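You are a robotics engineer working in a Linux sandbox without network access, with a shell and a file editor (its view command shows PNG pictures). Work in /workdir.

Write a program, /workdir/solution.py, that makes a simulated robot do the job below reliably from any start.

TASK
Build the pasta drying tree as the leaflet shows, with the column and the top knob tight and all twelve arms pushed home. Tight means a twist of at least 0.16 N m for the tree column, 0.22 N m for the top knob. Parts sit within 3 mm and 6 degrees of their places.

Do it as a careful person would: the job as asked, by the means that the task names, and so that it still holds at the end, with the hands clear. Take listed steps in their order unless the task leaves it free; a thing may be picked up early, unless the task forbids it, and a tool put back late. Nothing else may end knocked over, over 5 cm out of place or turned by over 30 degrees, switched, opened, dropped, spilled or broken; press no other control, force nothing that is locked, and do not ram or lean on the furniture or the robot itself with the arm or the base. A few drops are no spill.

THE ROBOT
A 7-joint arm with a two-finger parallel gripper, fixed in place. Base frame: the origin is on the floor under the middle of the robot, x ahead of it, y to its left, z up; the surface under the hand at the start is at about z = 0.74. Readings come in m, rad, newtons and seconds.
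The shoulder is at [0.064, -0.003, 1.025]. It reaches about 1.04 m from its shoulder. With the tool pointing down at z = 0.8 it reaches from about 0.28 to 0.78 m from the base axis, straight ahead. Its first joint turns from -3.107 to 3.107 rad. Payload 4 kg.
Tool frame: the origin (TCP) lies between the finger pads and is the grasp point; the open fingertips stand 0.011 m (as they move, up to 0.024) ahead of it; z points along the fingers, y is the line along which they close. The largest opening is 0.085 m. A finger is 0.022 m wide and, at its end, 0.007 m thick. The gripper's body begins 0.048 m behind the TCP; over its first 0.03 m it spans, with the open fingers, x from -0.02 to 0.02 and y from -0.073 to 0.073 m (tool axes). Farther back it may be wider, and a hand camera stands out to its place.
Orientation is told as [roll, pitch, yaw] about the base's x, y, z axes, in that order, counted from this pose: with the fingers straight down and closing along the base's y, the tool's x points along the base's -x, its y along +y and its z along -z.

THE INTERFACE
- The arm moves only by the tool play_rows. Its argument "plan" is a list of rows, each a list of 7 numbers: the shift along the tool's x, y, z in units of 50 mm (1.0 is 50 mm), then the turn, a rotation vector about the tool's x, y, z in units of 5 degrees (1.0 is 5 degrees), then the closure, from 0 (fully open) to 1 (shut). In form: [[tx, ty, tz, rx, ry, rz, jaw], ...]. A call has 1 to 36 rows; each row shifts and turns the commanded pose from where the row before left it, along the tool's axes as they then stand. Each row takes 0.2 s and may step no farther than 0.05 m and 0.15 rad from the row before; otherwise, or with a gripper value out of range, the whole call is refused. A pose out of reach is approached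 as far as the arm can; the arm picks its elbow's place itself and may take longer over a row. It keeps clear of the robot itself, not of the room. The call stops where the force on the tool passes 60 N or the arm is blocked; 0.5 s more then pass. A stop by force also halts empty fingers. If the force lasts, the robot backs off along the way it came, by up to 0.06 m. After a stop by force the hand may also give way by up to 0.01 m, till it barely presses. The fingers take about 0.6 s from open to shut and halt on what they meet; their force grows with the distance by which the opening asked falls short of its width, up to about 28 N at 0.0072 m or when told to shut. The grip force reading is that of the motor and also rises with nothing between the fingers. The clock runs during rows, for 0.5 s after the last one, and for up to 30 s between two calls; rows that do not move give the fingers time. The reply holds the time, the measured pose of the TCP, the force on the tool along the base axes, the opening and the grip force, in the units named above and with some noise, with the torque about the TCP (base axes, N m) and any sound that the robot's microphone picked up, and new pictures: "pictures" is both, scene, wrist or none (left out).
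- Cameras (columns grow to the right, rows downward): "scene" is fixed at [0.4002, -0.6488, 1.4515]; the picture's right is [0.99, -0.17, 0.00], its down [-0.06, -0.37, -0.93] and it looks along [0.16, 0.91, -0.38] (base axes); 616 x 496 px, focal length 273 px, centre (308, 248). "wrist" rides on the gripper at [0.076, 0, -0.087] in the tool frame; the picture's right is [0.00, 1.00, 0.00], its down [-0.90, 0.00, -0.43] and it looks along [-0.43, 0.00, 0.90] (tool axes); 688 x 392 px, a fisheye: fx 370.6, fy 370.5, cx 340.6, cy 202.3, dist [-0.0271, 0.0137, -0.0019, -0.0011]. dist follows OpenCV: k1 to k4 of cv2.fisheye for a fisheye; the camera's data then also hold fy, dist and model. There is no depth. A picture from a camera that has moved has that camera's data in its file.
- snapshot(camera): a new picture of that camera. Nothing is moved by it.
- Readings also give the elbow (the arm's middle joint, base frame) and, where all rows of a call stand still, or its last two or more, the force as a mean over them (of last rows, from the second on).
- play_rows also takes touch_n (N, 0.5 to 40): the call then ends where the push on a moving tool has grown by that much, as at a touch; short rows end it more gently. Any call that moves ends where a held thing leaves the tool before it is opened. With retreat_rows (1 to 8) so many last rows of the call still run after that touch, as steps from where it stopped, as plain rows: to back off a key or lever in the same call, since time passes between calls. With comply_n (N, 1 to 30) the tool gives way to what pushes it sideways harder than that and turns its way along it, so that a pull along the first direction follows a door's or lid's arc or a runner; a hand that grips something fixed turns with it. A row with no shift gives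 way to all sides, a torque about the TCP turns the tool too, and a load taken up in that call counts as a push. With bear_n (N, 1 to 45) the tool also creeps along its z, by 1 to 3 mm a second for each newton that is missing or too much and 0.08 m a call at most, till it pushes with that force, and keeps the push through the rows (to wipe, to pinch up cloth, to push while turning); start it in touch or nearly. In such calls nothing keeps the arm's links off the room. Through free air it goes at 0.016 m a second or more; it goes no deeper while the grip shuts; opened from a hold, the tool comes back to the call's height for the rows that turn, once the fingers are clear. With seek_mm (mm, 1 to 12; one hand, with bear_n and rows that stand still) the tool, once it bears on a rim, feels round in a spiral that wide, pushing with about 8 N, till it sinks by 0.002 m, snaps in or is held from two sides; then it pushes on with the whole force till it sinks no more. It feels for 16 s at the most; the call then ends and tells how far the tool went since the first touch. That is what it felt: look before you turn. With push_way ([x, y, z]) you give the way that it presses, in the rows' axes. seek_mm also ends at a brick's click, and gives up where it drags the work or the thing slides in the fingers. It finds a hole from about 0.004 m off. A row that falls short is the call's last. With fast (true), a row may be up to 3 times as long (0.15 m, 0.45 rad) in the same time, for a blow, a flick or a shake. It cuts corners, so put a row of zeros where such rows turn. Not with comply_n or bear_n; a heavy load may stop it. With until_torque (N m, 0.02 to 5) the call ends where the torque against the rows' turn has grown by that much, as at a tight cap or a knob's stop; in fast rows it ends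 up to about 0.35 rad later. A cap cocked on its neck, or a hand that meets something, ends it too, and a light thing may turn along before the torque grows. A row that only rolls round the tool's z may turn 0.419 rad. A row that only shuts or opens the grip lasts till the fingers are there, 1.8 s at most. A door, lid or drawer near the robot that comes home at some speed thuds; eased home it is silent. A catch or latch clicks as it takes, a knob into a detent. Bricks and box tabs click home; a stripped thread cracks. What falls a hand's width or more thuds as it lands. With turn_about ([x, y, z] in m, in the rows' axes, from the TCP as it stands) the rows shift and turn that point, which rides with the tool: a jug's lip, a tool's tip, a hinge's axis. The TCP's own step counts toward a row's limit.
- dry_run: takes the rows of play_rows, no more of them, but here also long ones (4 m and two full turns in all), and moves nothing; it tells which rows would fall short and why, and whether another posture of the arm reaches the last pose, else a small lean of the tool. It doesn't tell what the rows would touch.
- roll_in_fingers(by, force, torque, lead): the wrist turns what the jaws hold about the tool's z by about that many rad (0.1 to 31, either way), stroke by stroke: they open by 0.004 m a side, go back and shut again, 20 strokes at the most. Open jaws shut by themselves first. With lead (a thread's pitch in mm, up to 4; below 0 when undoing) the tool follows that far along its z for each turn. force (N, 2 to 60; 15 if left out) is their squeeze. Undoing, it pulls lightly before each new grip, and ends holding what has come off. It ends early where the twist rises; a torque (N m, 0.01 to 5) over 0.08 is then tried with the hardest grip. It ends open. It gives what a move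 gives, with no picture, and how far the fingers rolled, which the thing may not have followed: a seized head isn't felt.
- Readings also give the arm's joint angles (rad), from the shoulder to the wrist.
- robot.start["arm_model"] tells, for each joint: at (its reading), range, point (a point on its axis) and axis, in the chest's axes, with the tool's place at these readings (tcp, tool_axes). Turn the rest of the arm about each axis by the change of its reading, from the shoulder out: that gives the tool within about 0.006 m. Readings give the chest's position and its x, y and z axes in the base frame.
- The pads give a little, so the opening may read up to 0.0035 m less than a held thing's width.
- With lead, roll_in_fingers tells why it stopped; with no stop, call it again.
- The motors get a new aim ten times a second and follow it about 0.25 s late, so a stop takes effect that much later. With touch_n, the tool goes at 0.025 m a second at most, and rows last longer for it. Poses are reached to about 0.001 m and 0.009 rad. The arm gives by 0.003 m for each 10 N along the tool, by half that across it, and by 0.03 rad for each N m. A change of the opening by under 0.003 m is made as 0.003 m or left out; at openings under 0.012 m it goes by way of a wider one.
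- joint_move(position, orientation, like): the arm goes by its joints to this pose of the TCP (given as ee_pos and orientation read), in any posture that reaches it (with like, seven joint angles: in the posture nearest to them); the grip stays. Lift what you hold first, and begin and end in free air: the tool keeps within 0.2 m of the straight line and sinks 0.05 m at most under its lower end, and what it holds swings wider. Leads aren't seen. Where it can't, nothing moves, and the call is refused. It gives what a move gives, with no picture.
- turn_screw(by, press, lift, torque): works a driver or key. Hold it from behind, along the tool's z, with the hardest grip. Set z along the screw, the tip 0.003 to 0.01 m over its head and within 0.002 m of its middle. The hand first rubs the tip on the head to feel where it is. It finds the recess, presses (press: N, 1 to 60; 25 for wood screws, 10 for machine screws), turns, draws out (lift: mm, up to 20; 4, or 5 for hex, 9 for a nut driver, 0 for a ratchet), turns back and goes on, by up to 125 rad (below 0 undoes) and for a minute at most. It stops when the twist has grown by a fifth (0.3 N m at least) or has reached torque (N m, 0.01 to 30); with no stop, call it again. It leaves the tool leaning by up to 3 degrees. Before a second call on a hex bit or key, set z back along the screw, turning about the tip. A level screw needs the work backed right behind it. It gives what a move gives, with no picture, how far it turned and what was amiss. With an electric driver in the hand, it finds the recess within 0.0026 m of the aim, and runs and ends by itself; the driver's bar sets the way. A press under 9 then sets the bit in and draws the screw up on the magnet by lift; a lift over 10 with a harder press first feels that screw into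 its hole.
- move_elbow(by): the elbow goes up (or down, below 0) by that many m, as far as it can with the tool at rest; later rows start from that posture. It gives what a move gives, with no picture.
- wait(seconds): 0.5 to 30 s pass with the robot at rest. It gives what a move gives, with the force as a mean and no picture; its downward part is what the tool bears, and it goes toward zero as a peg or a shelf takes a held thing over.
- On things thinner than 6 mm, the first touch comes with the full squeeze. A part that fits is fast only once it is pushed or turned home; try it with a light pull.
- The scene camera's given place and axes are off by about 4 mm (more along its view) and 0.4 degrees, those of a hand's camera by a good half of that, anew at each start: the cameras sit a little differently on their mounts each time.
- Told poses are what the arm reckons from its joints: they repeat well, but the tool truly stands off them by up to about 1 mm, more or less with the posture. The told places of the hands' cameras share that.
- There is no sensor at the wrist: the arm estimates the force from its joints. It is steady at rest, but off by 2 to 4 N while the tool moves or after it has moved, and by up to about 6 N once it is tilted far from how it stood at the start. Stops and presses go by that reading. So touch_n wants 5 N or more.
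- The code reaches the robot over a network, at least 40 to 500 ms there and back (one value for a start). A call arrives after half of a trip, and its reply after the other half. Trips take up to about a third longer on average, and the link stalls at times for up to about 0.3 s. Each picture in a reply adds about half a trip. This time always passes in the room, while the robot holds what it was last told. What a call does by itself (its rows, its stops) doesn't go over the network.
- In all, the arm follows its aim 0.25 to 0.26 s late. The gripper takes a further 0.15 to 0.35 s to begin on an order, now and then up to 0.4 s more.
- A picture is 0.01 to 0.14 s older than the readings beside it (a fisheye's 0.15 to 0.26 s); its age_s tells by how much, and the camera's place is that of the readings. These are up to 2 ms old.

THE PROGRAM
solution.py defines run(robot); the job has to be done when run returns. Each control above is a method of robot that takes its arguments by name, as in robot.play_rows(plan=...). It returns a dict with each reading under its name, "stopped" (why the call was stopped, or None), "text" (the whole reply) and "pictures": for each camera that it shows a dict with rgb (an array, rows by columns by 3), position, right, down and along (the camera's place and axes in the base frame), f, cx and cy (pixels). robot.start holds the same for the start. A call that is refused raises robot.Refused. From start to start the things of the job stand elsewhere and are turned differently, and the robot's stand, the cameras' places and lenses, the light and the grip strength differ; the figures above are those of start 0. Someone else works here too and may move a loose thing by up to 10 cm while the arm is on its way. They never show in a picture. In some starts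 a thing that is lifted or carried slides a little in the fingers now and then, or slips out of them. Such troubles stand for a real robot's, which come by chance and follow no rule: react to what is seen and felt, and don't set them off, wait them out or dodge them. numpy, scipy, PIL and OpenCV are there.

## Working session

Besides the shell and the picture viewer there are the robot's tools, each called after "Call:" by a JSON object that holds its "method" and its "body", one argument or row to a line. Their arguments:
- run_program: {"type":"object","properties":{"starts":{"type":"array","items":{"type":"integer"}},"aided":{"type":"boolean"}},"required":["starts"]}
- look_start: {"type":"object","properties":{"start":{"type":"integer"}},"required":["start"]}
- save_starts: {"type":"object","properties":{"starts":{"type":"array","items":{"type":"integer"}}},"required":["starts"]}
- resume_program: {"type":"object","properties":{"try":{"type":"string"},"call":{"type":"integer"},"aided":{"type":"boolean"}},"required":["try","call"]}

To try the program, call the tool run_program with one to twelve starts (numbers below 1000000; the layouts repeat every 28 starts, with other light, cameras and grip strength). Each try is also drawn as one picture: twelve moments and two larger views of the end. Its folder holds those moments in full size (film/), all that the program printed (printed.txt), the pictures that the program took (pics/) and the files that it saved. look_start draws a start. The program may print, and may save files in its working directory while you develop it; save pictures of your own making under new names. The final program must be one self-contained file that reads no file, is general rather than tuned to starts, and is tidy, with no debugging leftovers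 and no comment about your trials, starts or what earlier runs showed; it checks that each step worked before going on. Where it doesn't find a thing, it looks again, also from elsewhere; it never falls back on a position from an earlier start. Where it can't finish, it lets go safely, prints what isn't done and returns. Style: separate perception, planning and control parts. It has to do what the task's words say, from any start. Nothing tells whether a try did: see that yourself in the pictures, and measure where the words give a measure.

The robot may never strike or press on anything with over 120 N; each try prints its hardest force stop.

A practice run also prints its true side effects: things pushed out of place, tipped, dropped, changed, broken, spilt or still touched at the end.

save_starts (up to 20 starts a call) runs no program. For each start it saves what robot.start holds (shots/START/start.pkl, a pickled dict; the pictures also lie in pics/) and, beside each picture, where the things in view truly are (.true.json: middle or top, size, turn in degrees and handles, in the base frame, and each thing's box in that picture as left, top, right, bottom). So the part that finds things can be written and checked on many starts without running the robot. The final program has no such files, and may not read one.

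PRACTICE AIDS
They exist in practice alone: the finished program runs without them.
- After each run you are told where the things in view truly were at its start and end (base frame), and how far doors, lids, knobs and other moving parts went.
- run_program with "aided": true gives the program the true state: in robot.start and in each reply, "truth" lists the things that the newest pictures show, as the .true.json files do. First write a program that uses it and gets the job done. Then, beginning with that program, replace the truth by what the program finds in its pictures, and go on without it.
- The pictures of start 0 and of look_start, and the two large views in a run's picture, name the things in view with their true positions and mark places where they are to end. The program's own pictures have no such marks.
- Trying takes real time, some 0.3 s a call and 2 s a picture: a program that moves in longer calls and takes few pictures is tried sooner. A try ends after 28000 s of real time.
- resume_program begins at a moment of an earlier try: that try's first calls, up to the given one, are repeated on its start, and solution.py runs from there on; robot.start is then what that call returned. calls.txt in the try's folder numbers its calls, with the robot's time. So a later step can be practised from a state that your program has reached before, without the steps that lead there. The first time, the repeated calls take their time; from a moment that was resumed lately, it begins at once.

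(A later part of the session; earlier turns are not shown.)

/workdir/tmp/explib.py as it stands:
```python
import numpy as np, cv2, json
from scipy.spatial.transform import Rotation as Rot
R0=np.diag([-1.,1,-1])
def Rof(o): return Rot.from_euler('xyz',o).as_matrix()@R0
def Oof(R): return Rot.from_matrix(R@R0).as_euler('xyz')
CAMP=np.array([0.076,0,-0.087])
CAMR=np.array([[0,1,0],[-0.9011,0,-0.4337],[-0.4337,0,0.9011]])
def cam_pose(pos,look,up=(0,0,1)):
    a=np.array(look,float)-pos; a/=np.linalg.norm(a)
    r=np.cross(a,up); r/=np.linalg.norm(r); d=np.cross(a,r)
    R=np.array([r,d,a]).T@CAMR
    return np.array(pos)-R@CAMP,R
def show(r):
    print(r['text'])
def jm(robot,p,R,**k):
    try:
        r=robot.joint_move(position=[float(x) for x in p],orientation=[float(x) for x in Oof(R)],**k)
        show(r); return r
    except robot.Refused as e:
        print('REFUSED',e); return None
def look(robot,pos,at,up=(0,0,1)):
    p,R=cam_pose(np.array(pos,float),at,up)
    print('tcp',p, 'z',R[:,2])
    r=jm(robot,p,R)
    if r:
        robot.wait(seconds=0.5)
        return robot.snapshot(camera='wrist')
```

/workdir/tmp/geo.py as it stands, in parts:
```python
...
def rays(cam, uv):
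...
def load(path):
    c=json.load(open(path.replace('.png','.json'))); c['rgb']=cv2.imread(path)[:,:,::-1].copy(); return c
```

```bash
cd /workdir; ls runs/003_start0 runs/003_start0/*/; cat runs/003_start0/calls.txt; head -50 runs/003_start0/printed.txt; python3 -c "
import cv2,glob,numpy as np
f=sorted(glob.glob('runs/003_start0/pics/*wrist.png'))
print(f)
ims=[cv2.imread(x) for x in f][-7:]
cv2.imwrite('tmp/a.png',cv2.resize(ims[0],None,fx=2.5,fy=2.5,interpolation=cv2.INTER_CUBIC))
cv2.imwrite('tmp/b.png',np.vstack([np.hstack([ims[1],ims[3],ims[5]]),np.hstack([ims[2],ims[4],ims[6]])]))
"
```

```text
runs/003_start0:
calls.txt
film
film.png
pics
printed.txt
solution.py

runs/003_start0/film/:
00_0s.png
01_11s.png
02_11s.png
03_18s.png
04_18s.png
05_23s.png
06_23s.png
07_29s.png
08_29s.png
09_36s.png
10_36s.png
11_41s.png

runs/003_start0/pics/:
000_scene.json
000_scene.png
000_wrist.json
000_wrist.png
006_wrist.json
006_wrist.png
010_wrist.json
010_wrist.png
013_wrist.json
013_wrist.png
017_wrist.json
017_wrist.png
020_wrist.json
020_wrist.png
024_wrist.json
024_wrist.png
027_wrist.json
027_wrist.png
1 10.5 s joint_move
2 17.9 s joint_move
3 19.1 s wait
4 19.4 s snapshot
5 21.7 s joint_move
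6 23.0 s wait
7 23.2 s snapshot
8 24.9 s joint_move
9 26.2 s wait
10 26.5 s snapshot
11 28.7 s joint_move
12 29.9 s wait
13 30.2 s snapshot
14 31.7 s joint_move
15 32.9 s wait
16 33.1 s snapshot
17 36.4 s joint_move
18 37.7 s wait
19 37.9 s snapshot
20 39.4 s joint_move
21 40.7 s wait
22 41.0 s snapshot
time: 10.5
ee_pos: [0.3503, 0.2002, 1.15]
orientation: [0.003, 0.0, 2.501]
force: [1.1, 1.2, -0.7]
ft_torque: [-0.13, 0.36, -0.03]
width: 0.0853
grip_force: 0.0
joint angles: [0.99, 0.089, 0.44, 1.438, -0.037, 1.625, -1.192]
elbow: [0.0872, 0.0298, 1.444]
chest position: [-0.0002, -0.0001, 1.0248]
chest axes: [[1.0, 0.0, 0.0], [0.0, 1.0, 0.0], [0.0, 0.0, 1.0]]
[0.21862 0.26044 0.93732]
tcp [0.69333962 0.21000755 0.94204485] z [ 0.6378703   0.76544436 -0.08540085]
time: 17.9
ee_pos: [0.6938, 0.2103, 0.9425]
orientation: [-0.033, 1.484, -2.3]
force: [1.5, 2.2, 1.5]
ft_torque: [-0.23, 0.41, 0.01]
width: 0.0853
grip_force: 0.1
joint angles: [-0.675, 1.307, -1.021, 1.862, 1.049, -0.538, 0.323]
elbow: [0.3708, -0.2591, 1.14]
chest position: [-0.0002, -0.0001, 1.0248]
chest axes: [[1.0, 0.0, 0.0], [0.0, 1.0, 0.0], [0.0, 0.0, 1.0]]
dict_keys(['stopped', 'text', 'taken', 'truth', 'pictures'])
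taken
tcp [0.69745227 0.37104848 0.93336176] z [ 0.6392381   0.76708572 -0.05505494]
time: 21.7
ee_pos: [0.6981, 0.3712, 0.933]
orientation: [-0.054, 1.517, -2.317]
force: [3.2, 0.4, 0.9]
ft_torque: [-0.21, 0.19, 0.53]
width: 0.0853
grip_force: 0.0
joint angles: [-0.265, 1.314, -0.937, 1.77, 0.651, -0.749, 0.565]
elbow: [0.449, -0.1141, 1.137]
chest position: [-0.0002, -0.0001, 1.0248]
chest axes: [[1.0, 0.0001, 0.0], [-0.0001, 1.0, 0.0], [0.0, 0.0, 1.0]]
tcp [0.67559027 0.34500448 0.83962976] z [ 0.6392381   0.76708572 -0.05505494]
time: 24.9
ee_pos: [0.6757, 0.3452, 0.8397]
orientation: [-0.059, 1.517, -2.323]
force: [1.9, -1.1, 1.9]
ft_torque: [-0.26, 0.46, 0.47]
width: 0.0853
grip_force: 0.1
joint angles: [-0.302, 1.499, -0.845, 1.782, 0.812, -0.864, 0.597]
elbow: [0.458, -0.1319, 1.0601]
chest position: [-0.0002, -0.0001, 1.0248]
chest axes: [[1.0, 0.0, 0.0], [0.0, 1.0, 0.0], [0.0, 0.0, 1.0]]
['runs/003_start0/pics/000_wrist.png', 'runs/003_start0/pics/006_wrist.png', 'runs/003_start0/pics/010_wrist.png', 'runs/003_start0/pics/013_wrist.png', 'runs/003_start0/pics/017_wrist.png', 'runs/003_start0/pics/020_wrist.png', 'runs/003_start0/pics/024_wrist.png', 'runs/003_start0/pics/027_wrist.png']
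```

View /workdir/tmp/a.png

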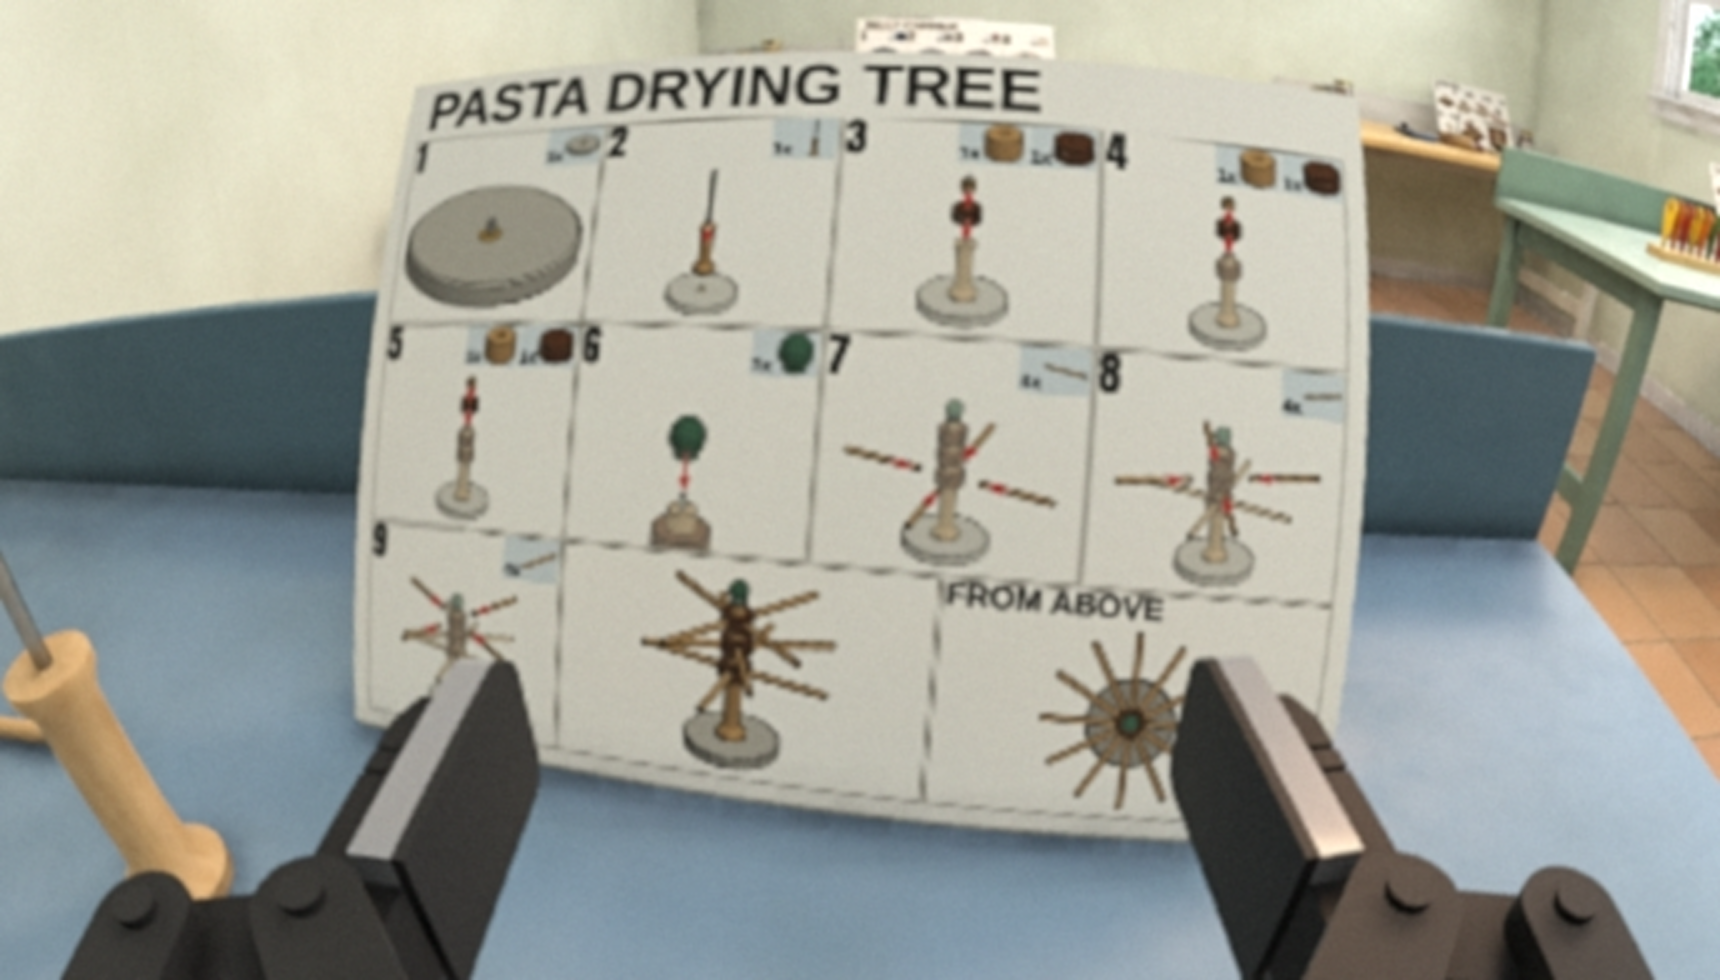

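View /workdir/tmp/b.png

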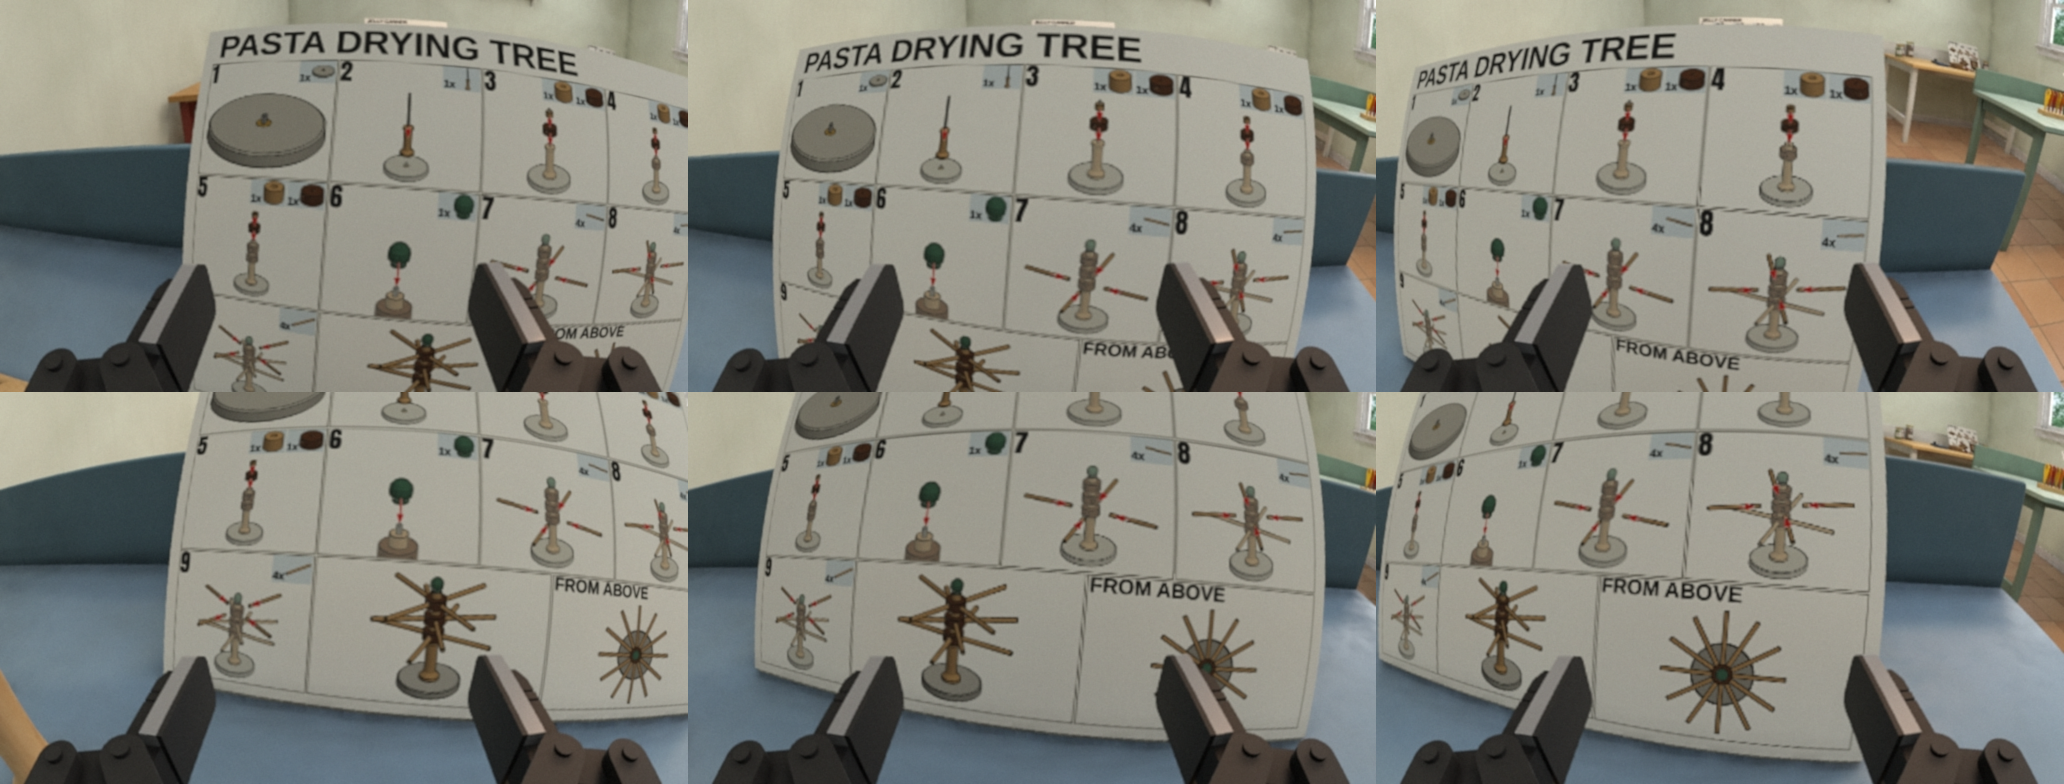

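View /workdir/runs/003_start0/film.png

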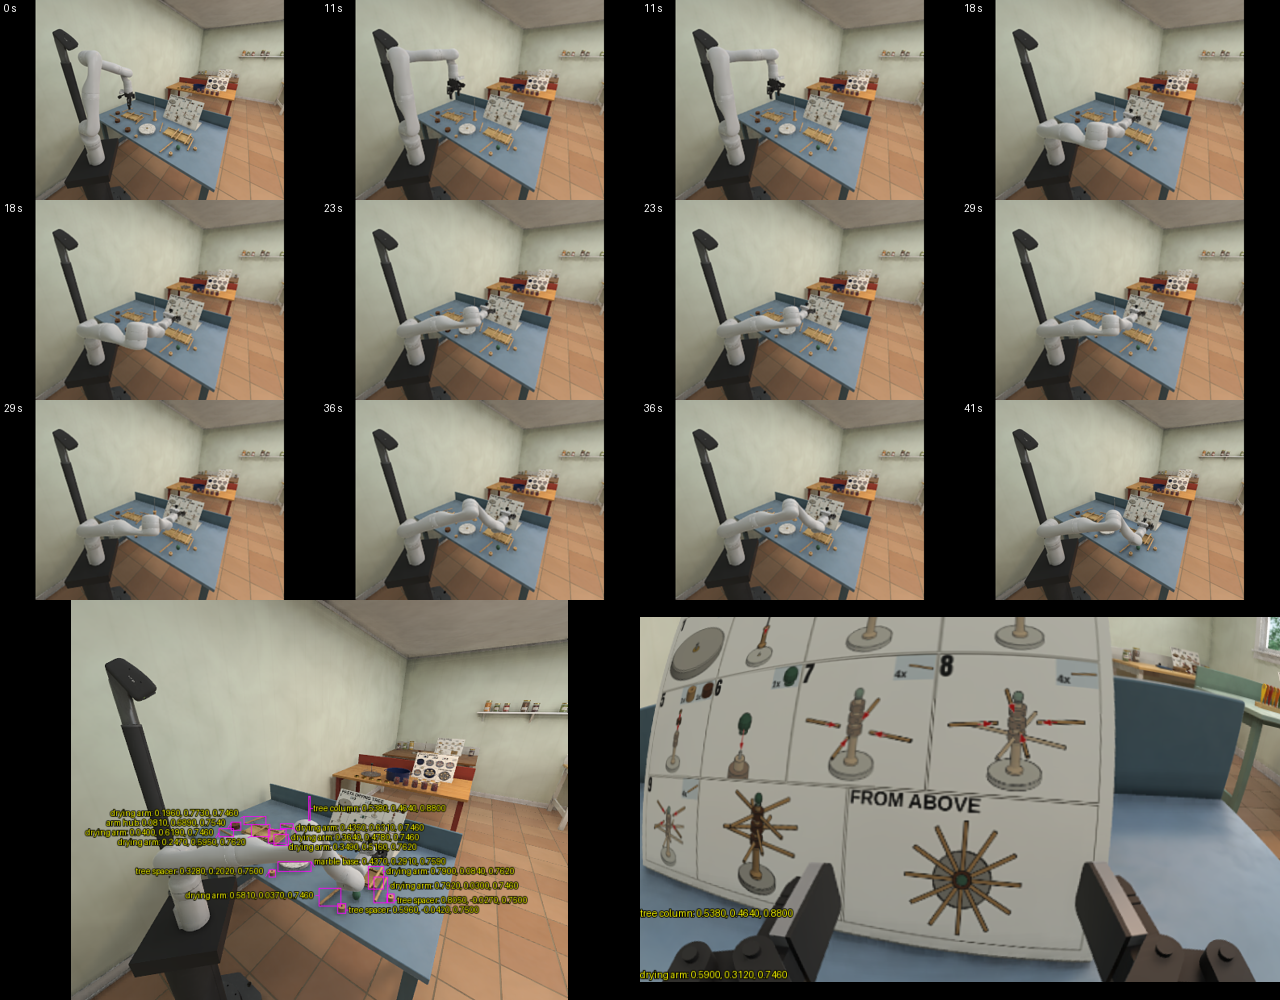

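```bash
cd /workdir; python3 - <<'EOF'
import sys; sys.path.insert(0,'tmp')
from geo import *
from scipy.optimize import least_squares
P='runs/003_start0/pics/'
a=load(P+'006_wrist.png'); b=load(P+'027_wrist.png'); c=load(P+'013_wrist.png'); d=load(P+'020_wrist.png');e=load(P+'024_wrist.png')
def tri(obs):
    A=np.zeros((3,3));B=np.zeros(3)
    for cam,uv in obs:
        r=rays(cam,uv)[0]; M=np.eye(3)-np.outer(r,r); A+=M; B+=M@cam['position']
    return np.linalg.solve(A,B)
print('above',tri([(a,(1128/2.5,722/2.5)),(b,(1722-1376,674-392)),(c,(635,654-392))]))
print('knob6',tri([(a,(688/2.5,437/2.5)),(b,(1490-1376,507-392)),(c,(401,489-392))]))
print('knobfinal',tri([(a,(738/2.5,590/2.5)),(b,(1502-1376,585-392)),(c,(437,585-392))]))
print('knob7',tri([(a,(954/2.5,410/2.5)),(b,(1608-1376,466-392)),(c,(552,483-392))]))
print('knob8',tri([(a,(1221/2.5,436/2.5)),(b,(1782-1376,478-392)),(c,(655,503-392))]))
print('knob9',tri([(a,(456/2.5,601/2.5)),(c,(236,596-392)),(d,(801-688,593-392))]))
EOF
```

```text
above [0.87308977 0.2667352  0.79117279]
knob6 [0.79566343 0.43122548 0.87010213]
knobfinal [0.7889604  0.39238505 0.82246157]
knob7 [0.86253089 0.35700034 0.88794836]
knob8 [0.93520239 0.28714558 0.88348392]
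knob9 [0.70143235 0.48187891 0.80800041]
```

```bash
cd /workdir; cat tmp/explib.py > solution.py; cat >> solution.py <<'EOF'
def show(r): print(r['time'],r['ee_pos'],r['joint angles'],r['stopped'])
def run(robot):
    jm(robot,[0.35,0.2,1.15],Rof([0,0,2.5]))
    n=np.array([-0.6,-0.72,0.34]); t=np.array([0.766,-0.643,0]); u=np.cross(n,t)
    c=np.array([0.81,0.35,0.87])
    look(robot,c+n*0.28+[0,0,0.06],c)
    for cc in ([0.8625,0.357,0.875],[0.932,0.287,0.868],[0.873,0.267,0.791],[0.783,0.385,0.803],[0.81,0.40,0.93]):
        cc=np.array(cc)
        r=look(robot,cc+n*0.125+[0,0,0.03],cc-[0,0,0.0])
    jm(robot,[0.55,0.15,1.0],Rof([0,0,2.5]))
    jm(robot,[0.35,0.2,1.15],Rof([0,0,2.5]))
    # hub
    h=np.array([0.243,0.311,0.754])
    r=look(robot,h+[0.07,0.0,0.125],h,up=(1,0,0)); print(r['truth'])
    r=look(robot,h+[0.0,-0.13,0.10],h); print(r['truth'])
    jm(robot,[0.35,0.2,1.0],Rof([0,0,2.5]))
    h=np.array([0.437,0.291,0.77])
    r=look(robot,h+[-0.05,-0.11,0.09],h); print(r['truth'])
    jm(robot,[0.35,0.2,1.1],Rof([0,0,2.5]))
    h=np.array([0.538,0.464,0.99])
    r=look(robot,h+[-0.1,-0.1,0.06],h); print(r['truth'])
    h=np.array([0.538,0.464,0.86])
    r=look(robot,h+[-0.15,-0.15,0.12],h); print(r['truth'])
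    jm(robot,[0.35,0.2,1.1],Rof([0,0,2.5]))
    h=np.array([0.655,-0.02,0.76])
    r=look(robot,h+[-0.12,-0.0,0.10],h); print(r['truth'])
    h=np.array([0.698,0.174,0.76])
    jm(robot,[0.55,0.1,0.95],Rof([0,0,3.14]))
    r=look(robot,h+[-0.10,-0.1,0.12],h); print(r['truth'])
EOF
```

```text
(no output)
```

Call:
{"method": "run_program", "body": {
  "starts": [0],
  "aided": true
}}

```text
start 0: the program ran to its end; ended at 136 s after 46 calls; force stops 1, the hardest at 60 N; side effects: none; picture: runs/004_start0/film.png
truly, at the start (base frame, m): marble base middle [0.437, 0.291, 0.759], turned -39.0 degrees; arm hub middle [0.112, 0.498, 0.754], turned 165.0 degrees; tree spacer middle [0.328, 0.202, 0.75], turned -157.0 degrees; drying arm middle [0.196, 0.773, 0.746], turned 34.0 degrees; drying arm middle [0.04, 0.619, 0.746], turned 134.0 degrees; drying arm middle [0.247, 0.595, 0.762], turned 52.0 degrees; drying arm middle [0.364, 0.478, 0.746], turned -126.0 degrees; arm hub middle [0.081, 0.689, 0.754], turned 69.0 degrees; tree spacer middle [0.805, -0.027, 0.75], turned 43.0 degrees; drying arm middle [0.435, 0.631, 0.746], turned 144.0 degrees; drying arm middle [0.349, 0.516, 0.762], turned 52.0 degrees; drying arm middle [0.59, 0.312, 0.746], turned -111.0 degrees; drying arm middle [0.792, 0.03, 0.746], turned 48.0 degrees; arm hub middle [0.243, 0.311, 0.754], turned -175.0 degrees; tree spacer middle [0.596, -0.042, 0.75], turned 105.0 degrees; drying arm middle [0.698, 0.174, 0.762], turned 46.0 degrees
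truly, at the end (base frame, m): marble base middle [0.456, 0.293, 0.759], turned -36.0 degrees; arm hub middle [0.112, 0.498, 0.754], turned 165.0 degrees; drying arm middle [0.196, 0.773, 0.746], turned 34.0 degrees; drying arm middle [0.04, 0.619, 0.746], turned 134.0 degrees; drying arm middle [0.247, 0.595, 0.762], turned 52.0 degrees; drying arm middle [0.364, 0.478, 0.746], turned -126.0 degrees; arm hub middle [0.081, 0.689, 0.754], turned 69.0 degrees; tree spacer middle [0.805, -0.027, 0.75], turned 43.0 degrees; drying arm middle [0.435, 0.631, 0.746], turned 144.0 degrees; drying arm middle [0.349, 0.516, 0.762], turned 52.0 degrees; drying arm middle [0.565, 0.373, 0.746], turned -104.0 degrees; drying arm middle [0.792, 0.03, 0.746], turned 48.0 degrees; arm hub middle [0.322, 0.262, 0.754], turned -158.0 degrees; tree spacer middle [0.596, -0.042, 0.75], turned 105.0 degrees; drying arm middle [0.653, 0.245, 0.762], turned 63.0 degrees; drying arm middle [0.691, 0.226, 0.762], turned 62.0 degrees
0.5504, 0.0995, 0.9502] [0.511, 0.557, 0.508, 1.475, -0.283, 1.18, 0.038] None
tcp [0.64397085 0.11997085 0.78450451] z [ 0.68425645  0.68425645 -0.25231552]
134.1 [0.6439, 0.1195, 0.7844] [-0.761, 1.415, -0.717, 1.948, -2.04, 0.684, -2.705] None
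[{'name': 'marble base', 'centre': [0.456, 0.293, 0.759], 'size': [0.17, 0.17, 0.038], 'yaw': -36.0, 'tilt': 0, 'foot_top_z': [0.74, 0.778]}, {'name': 'arm hub', 'centre': [0.112, 0.498, 0.754], 'size': [0.056, 0.056, 0.028], 'yaw': 165.0, 'tilt': 0, 'foot_top_z': [0.74, 0.768]}, {'name': 'tree spacer', 'centre': [0.328, 0.202, 0.75], 'size': [0.028, 0.028, 0.02], 'yaw': -157.0, 'tilt': 0, 'foot_top_z': [0.74, 0.76]}, {'name': 'drying arm', 'centre': [0.196, 0.773, 0.746], 'size': [0.16, 0.012, 0.012], 'yaw': 34.0, 'tilt': 0, 'foot_top_z': [0.74, 0.752]}, {'name': 'drying arm', 'centre': [0.04, 0.619, 0.746], 'size': [0.16, 0.012, 0.012], 'yaw': 134.0, 'tilt': 0, 'foot_top_z': [0.74, 0.752]}, {'name': 'drying arm', 'centre': [0.247, 0.595, 0.762], 'size': [0.16, 0.012, 0.012], 'yaw': 52.0, 'tilt': 6, 'foot_top_z': [0.755, 0.769]}, {'name': 'drying arm', 'centre': [0.364, 0.478, 0.746], 'size': [0.16, 0.012, 0.012], 'yaw': -126.0, 'tilt': 15, 'foot_top_z': [0.738, 0.753]}, {'name': 'arm hub', 'centre': [0.081, 0.689, 0.754], 'size': [0.056, 0.056, 0.028], 'yaw': 69.0, 'tilt': 0, 'foot_top_z': [0.74, 0.768]}, {'name': 'tree spacer', 'centre': [0.805, -0.027, 0.75], 'size': [0.028, 0.028, 0.02], 'yaw': 43.0, 'tilt': 0, 'foot_top_z': [0.74, 0.76]}, {'name': 'drying arm', 'centre': [0.435, 0.631, 0.746], 'size': [0.16, 0.012, 0.012], 'yaw': 144.0, 'tilt': 0, 'foot_top_z': [0.74, 0.752]}, {'name': 'drying arm', 'centre': [0.349, 0.516, 0.762], 'size': [0.16, 0.012, 0.012], 'yaw': 52.0, 'tilt': 6, 'foot_top_z': [0.755, 0.769]}, {'name': 'drying arm', 'centre': [0.565, 0.373, 0.746], 'size': [0.16, 0.012, 0.012], 'yaw': -104.0, 'tilt': 105, 'foot_top_z': [0.738, 0.753]}, {'name': 'drying arm', 'centre': [0.792, 0.03, 0.746], 'size': [0.16, 0.012, 0.012], 'yaw': 48.0, 'tilt': 0,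 'foot_top_z': [0.74, 0.752]}, {'name': 'arm hub', 'centre': [0.322, 0.262, 0.754], 'size': [0.056, 0.056, 0.028], 'yaw': -158.0, 'tilt': 0, 'foot_top_z': [0.74, 0.768]}, {'name': 'tree spacer', 'centre': [0.596, -0.042, 0.75], 'size': [0.028, 0.028, 0.02], 'yaw': 105.0, 'tilt': 0, 'foot_top_z': [0.74, 0.76]}, {'name': 'drying arm', 'centre': [0.653, 0.245, 0.762], 'size': [0.16, 0.012, 0.012], 'yaw': 63.0, 'tilt': 45, 'foot_top_z': [0.753, 0.77]}]
```

```bash
cd /workdir; cut -c1-200 runs/004_start0/printed.txt; python3 -c "
import cv2,glob,numpy as np
f=sorted(glob.glob('runs/004_start0/pics/*wrist.png'))
print(f)
ims=[cv2.imread(x) for x in f][2:]
cr=[cv2.resize(i[90:310,230:450],None,fx=3.5,fy=3.5,interpolation=cv2.INTER_CUBIC) for i in ims[:4]]
cv2.imwrite('tmp/a.png',np.vstack([np.hstack(cr[:2]),np.hstack(cr[2:4])]))
r=ims[4:]
while len(r)%3: r.append(r[0]*0)
cv2.imwrite('tmp/b.png',np.vstack([np.hstack(r[k:k+3]) for k in range(0,len(r),3)]))
"; grep -o "{'name': 't[a-z ]*', [^}]*}" runs/004_start0/printed.txt | grep -v spacer | sort | uniq
```

```text
10.5 [0.3503, 0.2002, 1.1498] [0.988, 0.089, 0.44, 1.44, -0.038, 1.623, -1.194] None
tcp [0.69333962 0.21000755 0.94204485] z [ 0.6378703   0.76544436 -0.08540085]
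17.9 [0.6937, 0.2098, 0.9424] [-0.677, 1.314, -1.025, 1.862, 1.047, -0.541, 0.335] None
tcp [0.83776025 0.32731229 0.86275119] z [ 0.63664378  0.76397254 -0.10539241]
22.3 [0.8376, 0.3276, 0.8625] [-0.126, 1.374, -0.59, 1.22, 1.164, -0.688, -0.216] None
tcp [0.90726025 0.25731229 0.85575119] z [ 0.63664378  0.76397254 -0.10539241]
26.4 [0.907, 0.2576, 0.8558] [-0.079, 1.424, -0.297, 0.888, 1.337, -0.833, -0.674] None
tcp [0.84826025 0.23731229 0.77875119] z [ 0.63664378  0.76397254 -0.10539241]
29.7 [0.8538, 0.2374, 0.7989] [-0.065, 1.403, -0.141, 1.117, 1.148, -0.981, -0.48] None
tcp [0.75826025 0.35531229 0.79075119] z [ 0.63664378  0.76397254 -0.10539241]
33.4 [0.7643, 0.352, 0.8022] [0.099, 1.328, -0.199, 1.443, 0.826, -1.044, -0.117] None
tcp [0.78526025 0.37031229 0.91775119] z [ 0.63664378  0.76397254 -0.10539241]
36.7 [0.7848, 0.3707, 0.9179] [0.101, 1.126, -0.257, 1.463, 0.826, -0.895, -0.236] None
45.7 [0.5501, 0.15, 0.9999] [0.297, 0.518, 0.005, 1.312, -0.003, 1.309, -0.935] None
47.9 [0.3497, 0.1999, 1.1497] [0.529, 0.094, -0.077, 1.428, 0.005, 1.621, -1.244] None
tcp [0.2317596  0.311      0.79686582] z [-0.06187464  0.         -0.99812245]
52.1 [0.2312, 0.3109, 0.7965] [1.211, 0.552, 0.262, 2.122, -0.365, 0.546, -0.667] None
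[{'name': 'marble base', 'centre': [0.421, 0.295, 0.759], 'size': [0.17, 0.17, 0.038], 'yaw': -44.0, 'tilt': 0, 'foot_top_z': [0.74, 0.778]}, {'name': 'arm hub', 'centre': [0.112, 0.498, 0.754], 'size
tcp [0.243      0.25051451 0.76172996] z [ 0.          0.97866503 -0.20564934]
57.1 [0.314, 0.2666, 0.7658] [0.791, 0.614, -0.037, 2.166, 0.11, 0.312, -0.023] the force on the tool passed its limit at 60 N (the readings are from after the stop); the commanded pose is now the mea
[{'name': 'marble base', 'centre': [0.424, 0.296, 0.759], 'size': [0.17, 0.17, 0.038], 'yaw': -44.0, 'tilt': 0, 'foot_top_z': [0.74, 0.778]}, {'name': 'arm hub', 'centre': [0.112, 0.498, 0.754], 'size
62.9 [0.3497, 0.1999, 0.9999] [0.948, 0.157, 0.401, 1.855, -0.065, 1.141, -1.161] None
tcp [0.41635371 0.24557816 0.7688186 ] z [ 0.40624493  0.89373885 -0.19045427]
69.8 [0.4171, 0.2463, 0.7769] [-0.682, 1.604, -0.572, 2.334, -1.97, 0.855, -2.248] None
[{'name': 'marble base', 'centre': [0.456, 0.293, 0.759], 'size': [0.17, 0.17, 0.038], 'yaw': -36.0, 'tilt': 0, 'foot_top_z': [0.74, 0.778]}, {'name': 'arm hub', 'centre': [0.112, 0.498, 0.754], 'size
78.1 [0.3501, 0.2003, 1.0998] [0.934, 0.091, 0.372, 1.595, -0.031, 1.463, -1.201] None
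tcp [0.5019944  0.4279944  0.97819846] z [0.7063421  0.7063421  0.04731353]
88.2 [0.5021, 0.428, 0.9781] [0.864, 0.929, 0.155, 2.316, 0.012, -1.712, -0.122] None
[{'name': 'marble base', 'centre': [0.456, 0.293, 0.759], 'size': [0.17, 0.17, 0.038], 'yaw': -36.0, 'tilt': 0, 'foot_top_z': [0.74, 0.778]}, {'name': 'arm hub', 'centre': [0.112, 0.498, 0.754], 'size
tcp [0.44582907 0.37182907 0.89840573] z [ 0.70558367  0.70558367 -0.06618357]
93.6 [0.4454, 0.3718, 0.8984] [0.188, 1.389, -0.688, 2.489, 0.323, -1.895, 0.848] None
[{'name': 'marble base', 'centre': [0.456, 0.293, 0.759], 'size': [0.17, 0.17, 0.038], 'yaw': -36.0, 'tilt': 0, 'foot_top_z': [0.74, 0.778]}, {'name': 'arm hub', 'centre': [0.112, 0.498, 0.754], 'size
106.8 [0.3496, 0.1999, 1.1] [0.517, 0.094, -0.093, 1.587, 0.005, 1.457, -1.246] None
tcp [ 0.60085998 -0.02        0.76508694] z [ 0.96989217  0.         -0.24369259]
115.5 [0.6065, -0.0189, 0.7791] [-0.852, 1.751, -0.932, 2.34, -2.84, 1.562, -1.901] None
[{'name': 'marble base', 'centre': [0.456, 0.293, 0.759], 'size': [0.17, 0.17, 0.038], 'yaw': -36.0, 'tilt': 0, 'foot_top_z': [0.74, 0.778]}, {'name': 'arm hub', 'centre': [0.112, 0.498, 0.754], 'size
125.2 [0.5504, 0.0995, 0.9502] [0.511, 0.557, 0.508, 1.475, -0.283, 1.18, 0.038] None
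tcp [0.64397085 0.11997085 0.78450451] z [ 0.68425645  0.68425645 -0.25231552]
134.1 [0.6439, 0.1195, 0.7844] [-0.761, 1.415, -0.717, 1.948, -2.04, 0.684, -2.705] None
[{'name': 'marble base', 'centre': [0.456, 0.293, 0.759], 'size': [0.17, 0.17, 0.038], 'yaw': -36.0, 'tilt': 0, 'foot_top_z': [0.74, 0.778]}, {'name': 'arm hub', 'centre': [0.112, 0.498, 0.754], 'size
['runs/004_start0/pics/000_wrist.png', 'runs/004_start0/pics/006_wrist.png', 'runs/004_start0/pics/010_wrist.png', 'runs/004_start0/pics/013_wrist.png', 'runs/004_start0/pics/017_wrist.png', 'runs/004_start0/pics/020_wrist.png', 'runs/004_start0/pics/024_wrist.png', 'runs/004_start0/pics/031_wrist.png', 'runs/004_start0/pics/035_wrist.png', 'runs/004_start0/pics/040_wrist.png', 'runs/004_start0/pics/046_wrist.png', 'runs/004_start0/pics/050_wrist.png', 'runs/004_start0/pics/056_wrist.png', 'runs/004_start0/pics/062_wrist.png']
```

View /workdir/tmp/a.png

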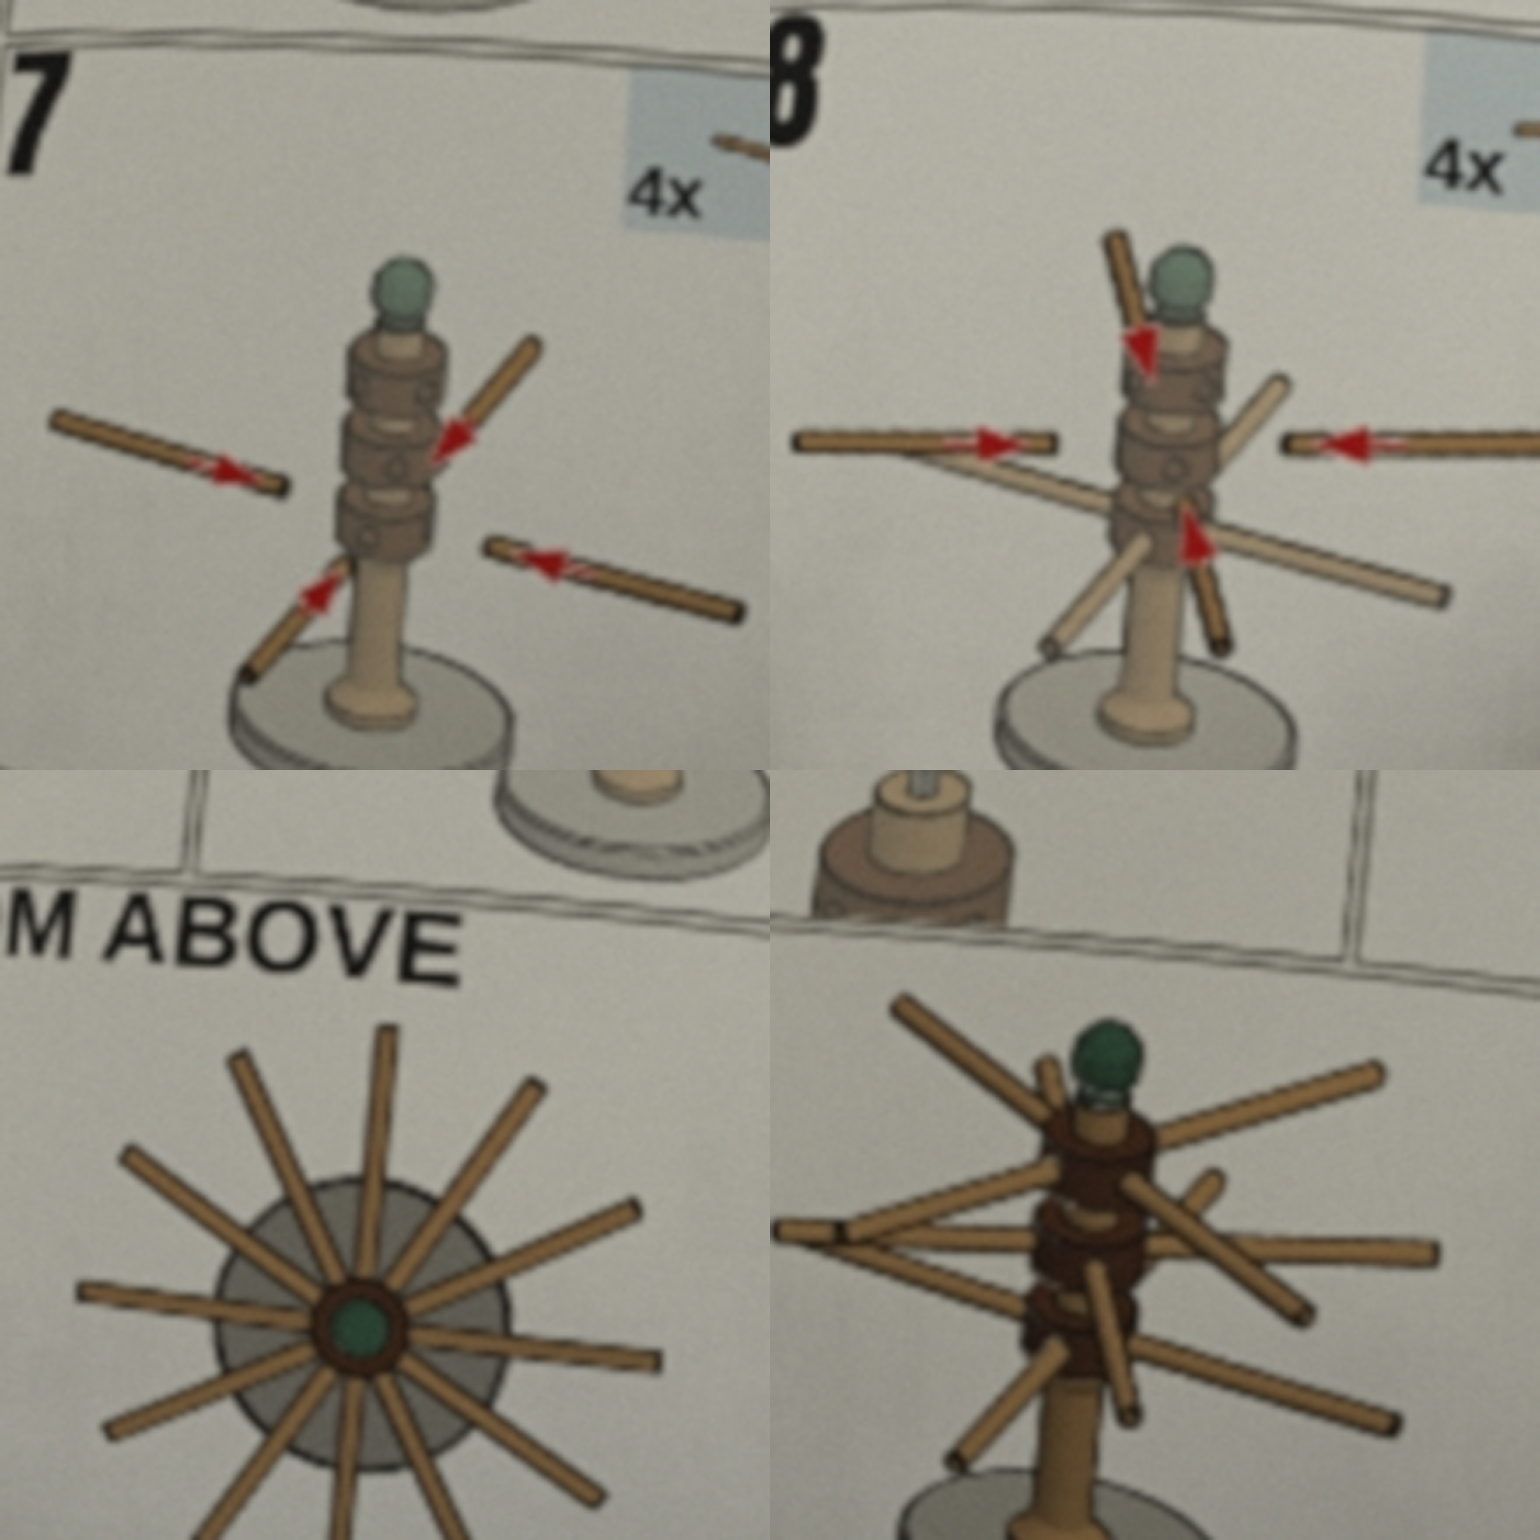

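View /workdir/tmp/b.png

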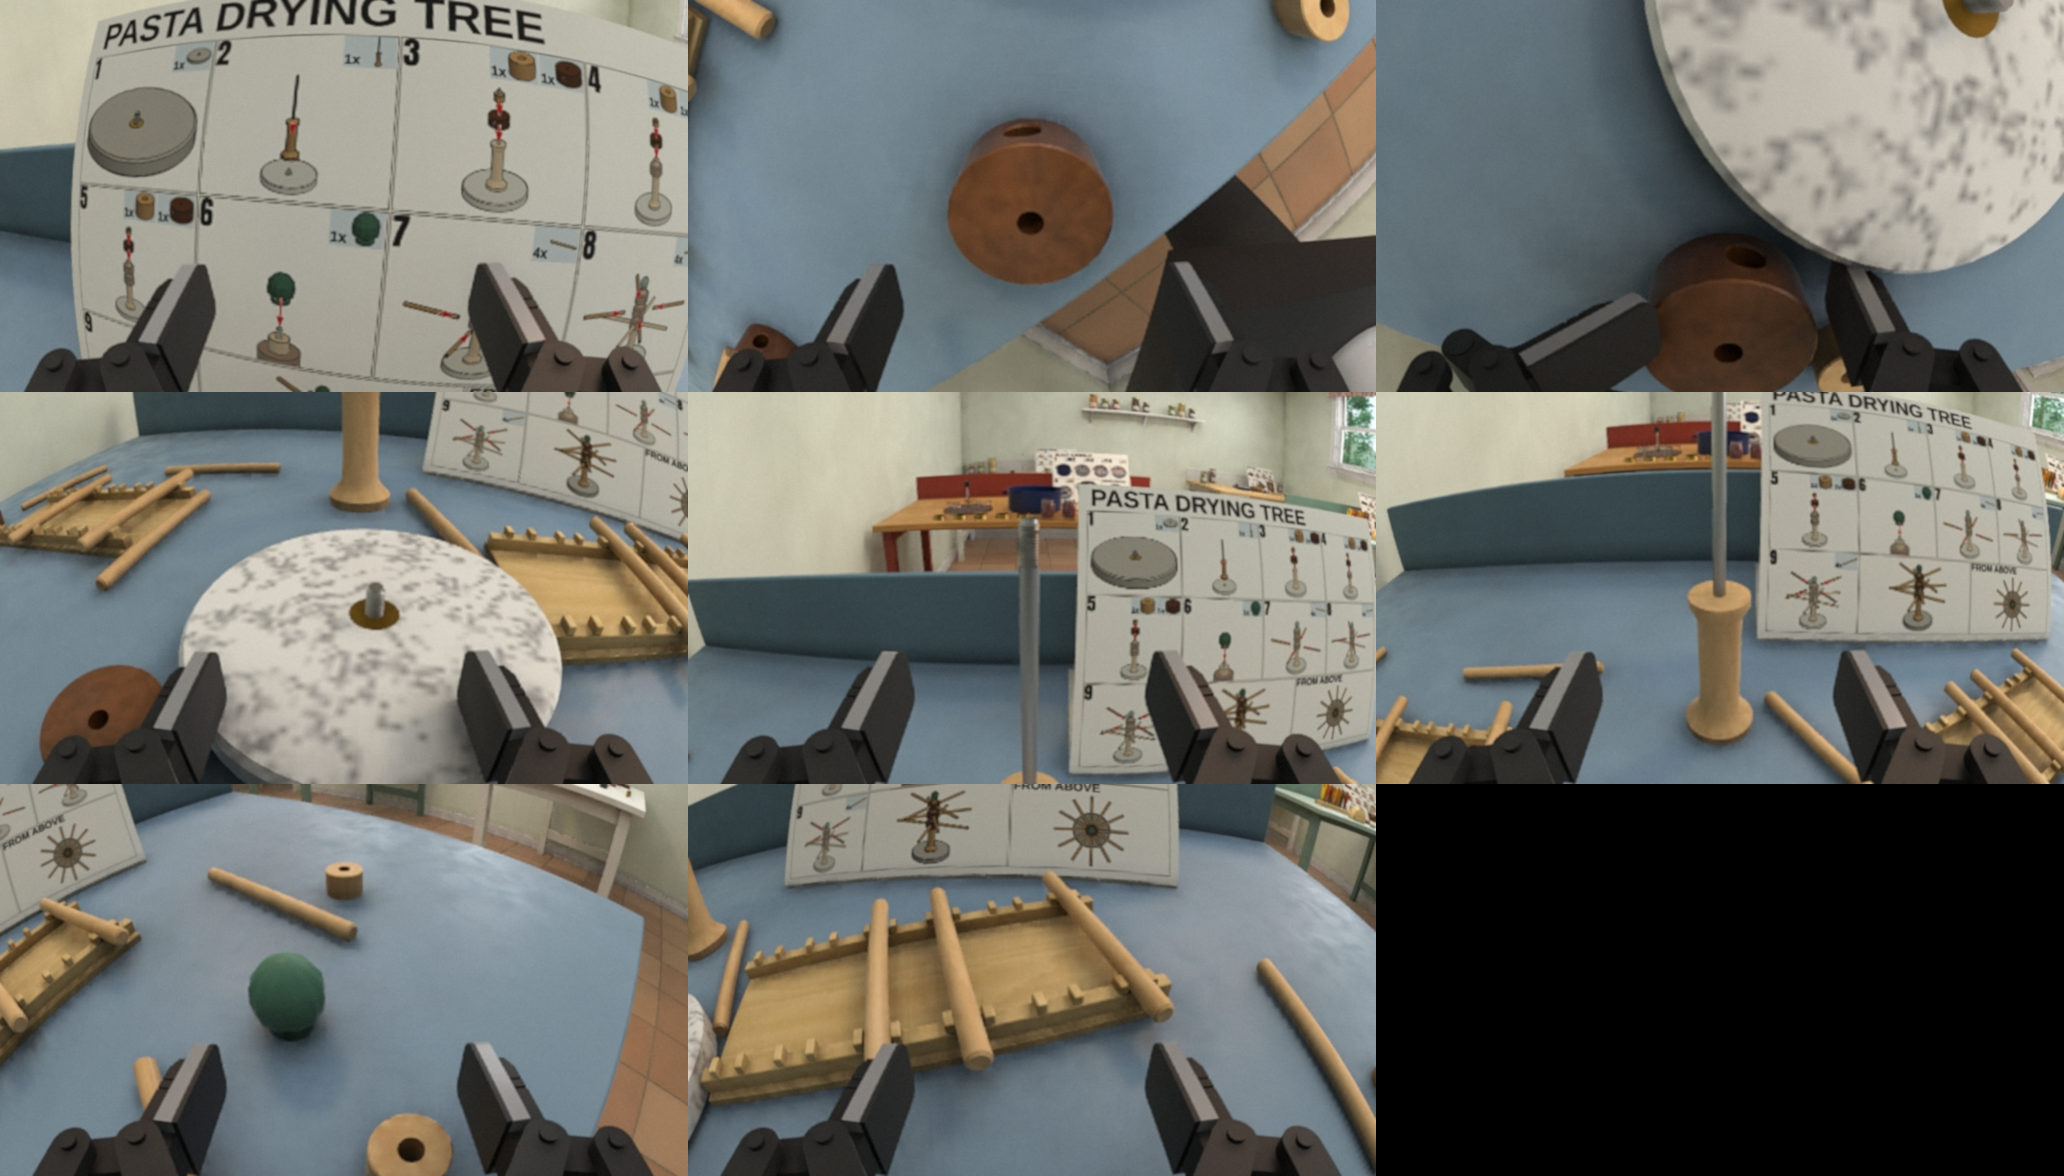

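```bash
cd /workdir; cat >> tmp/explib.py <<'EOF'
import time
class M:
    def __init__(s,robot):
        s.robot=robot; s.take(robot.start); s.jaw=0
    def take(s,r):
        s.r=r; s.p=np.array(r['ee_pos']); s.R=Rof(r['orientation']); s.q=np.array(r['joint angles']); return r
    def rows(s,p,R,step=0.045,rot=0.14,n=None,jaw=None):
        if jaw is not None: s.jaw=jaw
        d=np.array(p)-s.p; w=Rot.from_matrix(s.R.T@R).as_rotvec()
        n=n or int(max(1,np.ceil(np.linalg.norm(d)/step),np.ceil(np.linalg.norm(w)/rot)))
        out=[];Rc=s.R
        for i in range(n):
            out.append([*(Rc.T@d/n/0.05),*(np.degrees(w/n)/5),s.jaw]); Rc=Rc@Rot.from_rotvec(w/n).as_matrix()
        return [[float(x) for x in r] for r in out]
    def play(s,rows,**k):
        return s.take(s.robot.play_rows(plan=rows,**k))
    def go(s,p,R,step=0.045,rot=0.14,n=None,jaw=None,**k):
        rows=s.rows(p,R,step,rot,n,jaw)
        while rows:
            r=s.play(rows[:36],**k); rows=rows[36:]
            if r['stopped']: print('STOP',r['stopped']); break
        print('go t=%.1f'%r['time'],'err mm',np.round((s.p-p)*1e3,1),'mrad',np.round(Rot.from_matrix(s.R@R.T).as_rotvec()*1e3),'q',s.q,'F',r['force'],r['ft_torque'],'w',r['width'],r['grip_force'])
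        return r
    def grip(s,j,**k):
        s.jaw=j; r=s.play([[0,0,0,0,0,0,j]],**k); print('grip',j,'t',r['time'],r['width'],r['grip_force']); return r
EOF
cat tmp/explib.py > solution.py; cat >> solution.py <<'EOF'
def run(robot):
    m=M(robot); t0=time.time()
    m.go([0.35,0.2,1.2],Rof([0,0,-1.0]))
    m.go([0.45,-0.1,1.25],Rof([0,0,-2.0]))
    print(m.r['text'])
    R=Rof([0,0,np.pi-0.17])
    m.go([0.45,-0.36,1.22],R)
    for i in range(3): m.go([0.45,-0.36,1.22],R)
    print('wall',time.time()-t0)
    robot.snapshot(camera='scene')
    print('wall',time.time()-t0)
    m.grip(0.85,pictures='both')
    R=Rof([0,0,np.pi/2-0.17])
    m.go([0.45,-0.36,1.22],R,pictures='scene')
    for j in (0,0.2,0.35,0.5,0.6,0.7,0.8,0.86,1.0):
        m.grip(j,pictures='both')
    print('wall',time.time()-t0)
    m.grip(0)
    p=np.array([0.45,-0.36,1.22])
    for d in ([0.1,0.1,-0.1],[0,0.2,-0.1],[0.001,0,0],[0.001,0,0],[0,0.0005,0],[0,0.0005,0],[0,-0.0005,0],[0,0,-0.0005],[0,0,-0.0005]):
        p=p+d; m.go(p,R)
    p=p+[0,0.3,0]; m.go(p,R,step=0.14,rot=0.4,fast=True)
    m.go(p,R)
    r=m.take(robot.wait(seconds=1)); print(r['text'])
    print(robot.dry_run(plan=m.rows(p+[0.5,0,0],R,n=3))['text'])
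    print(robot.dry_run(plan=m.rows(p+[0.1,0,0],R,n=3)))
    print('wall',time.time()-t0)
EOF
```

```text
(no output)
```

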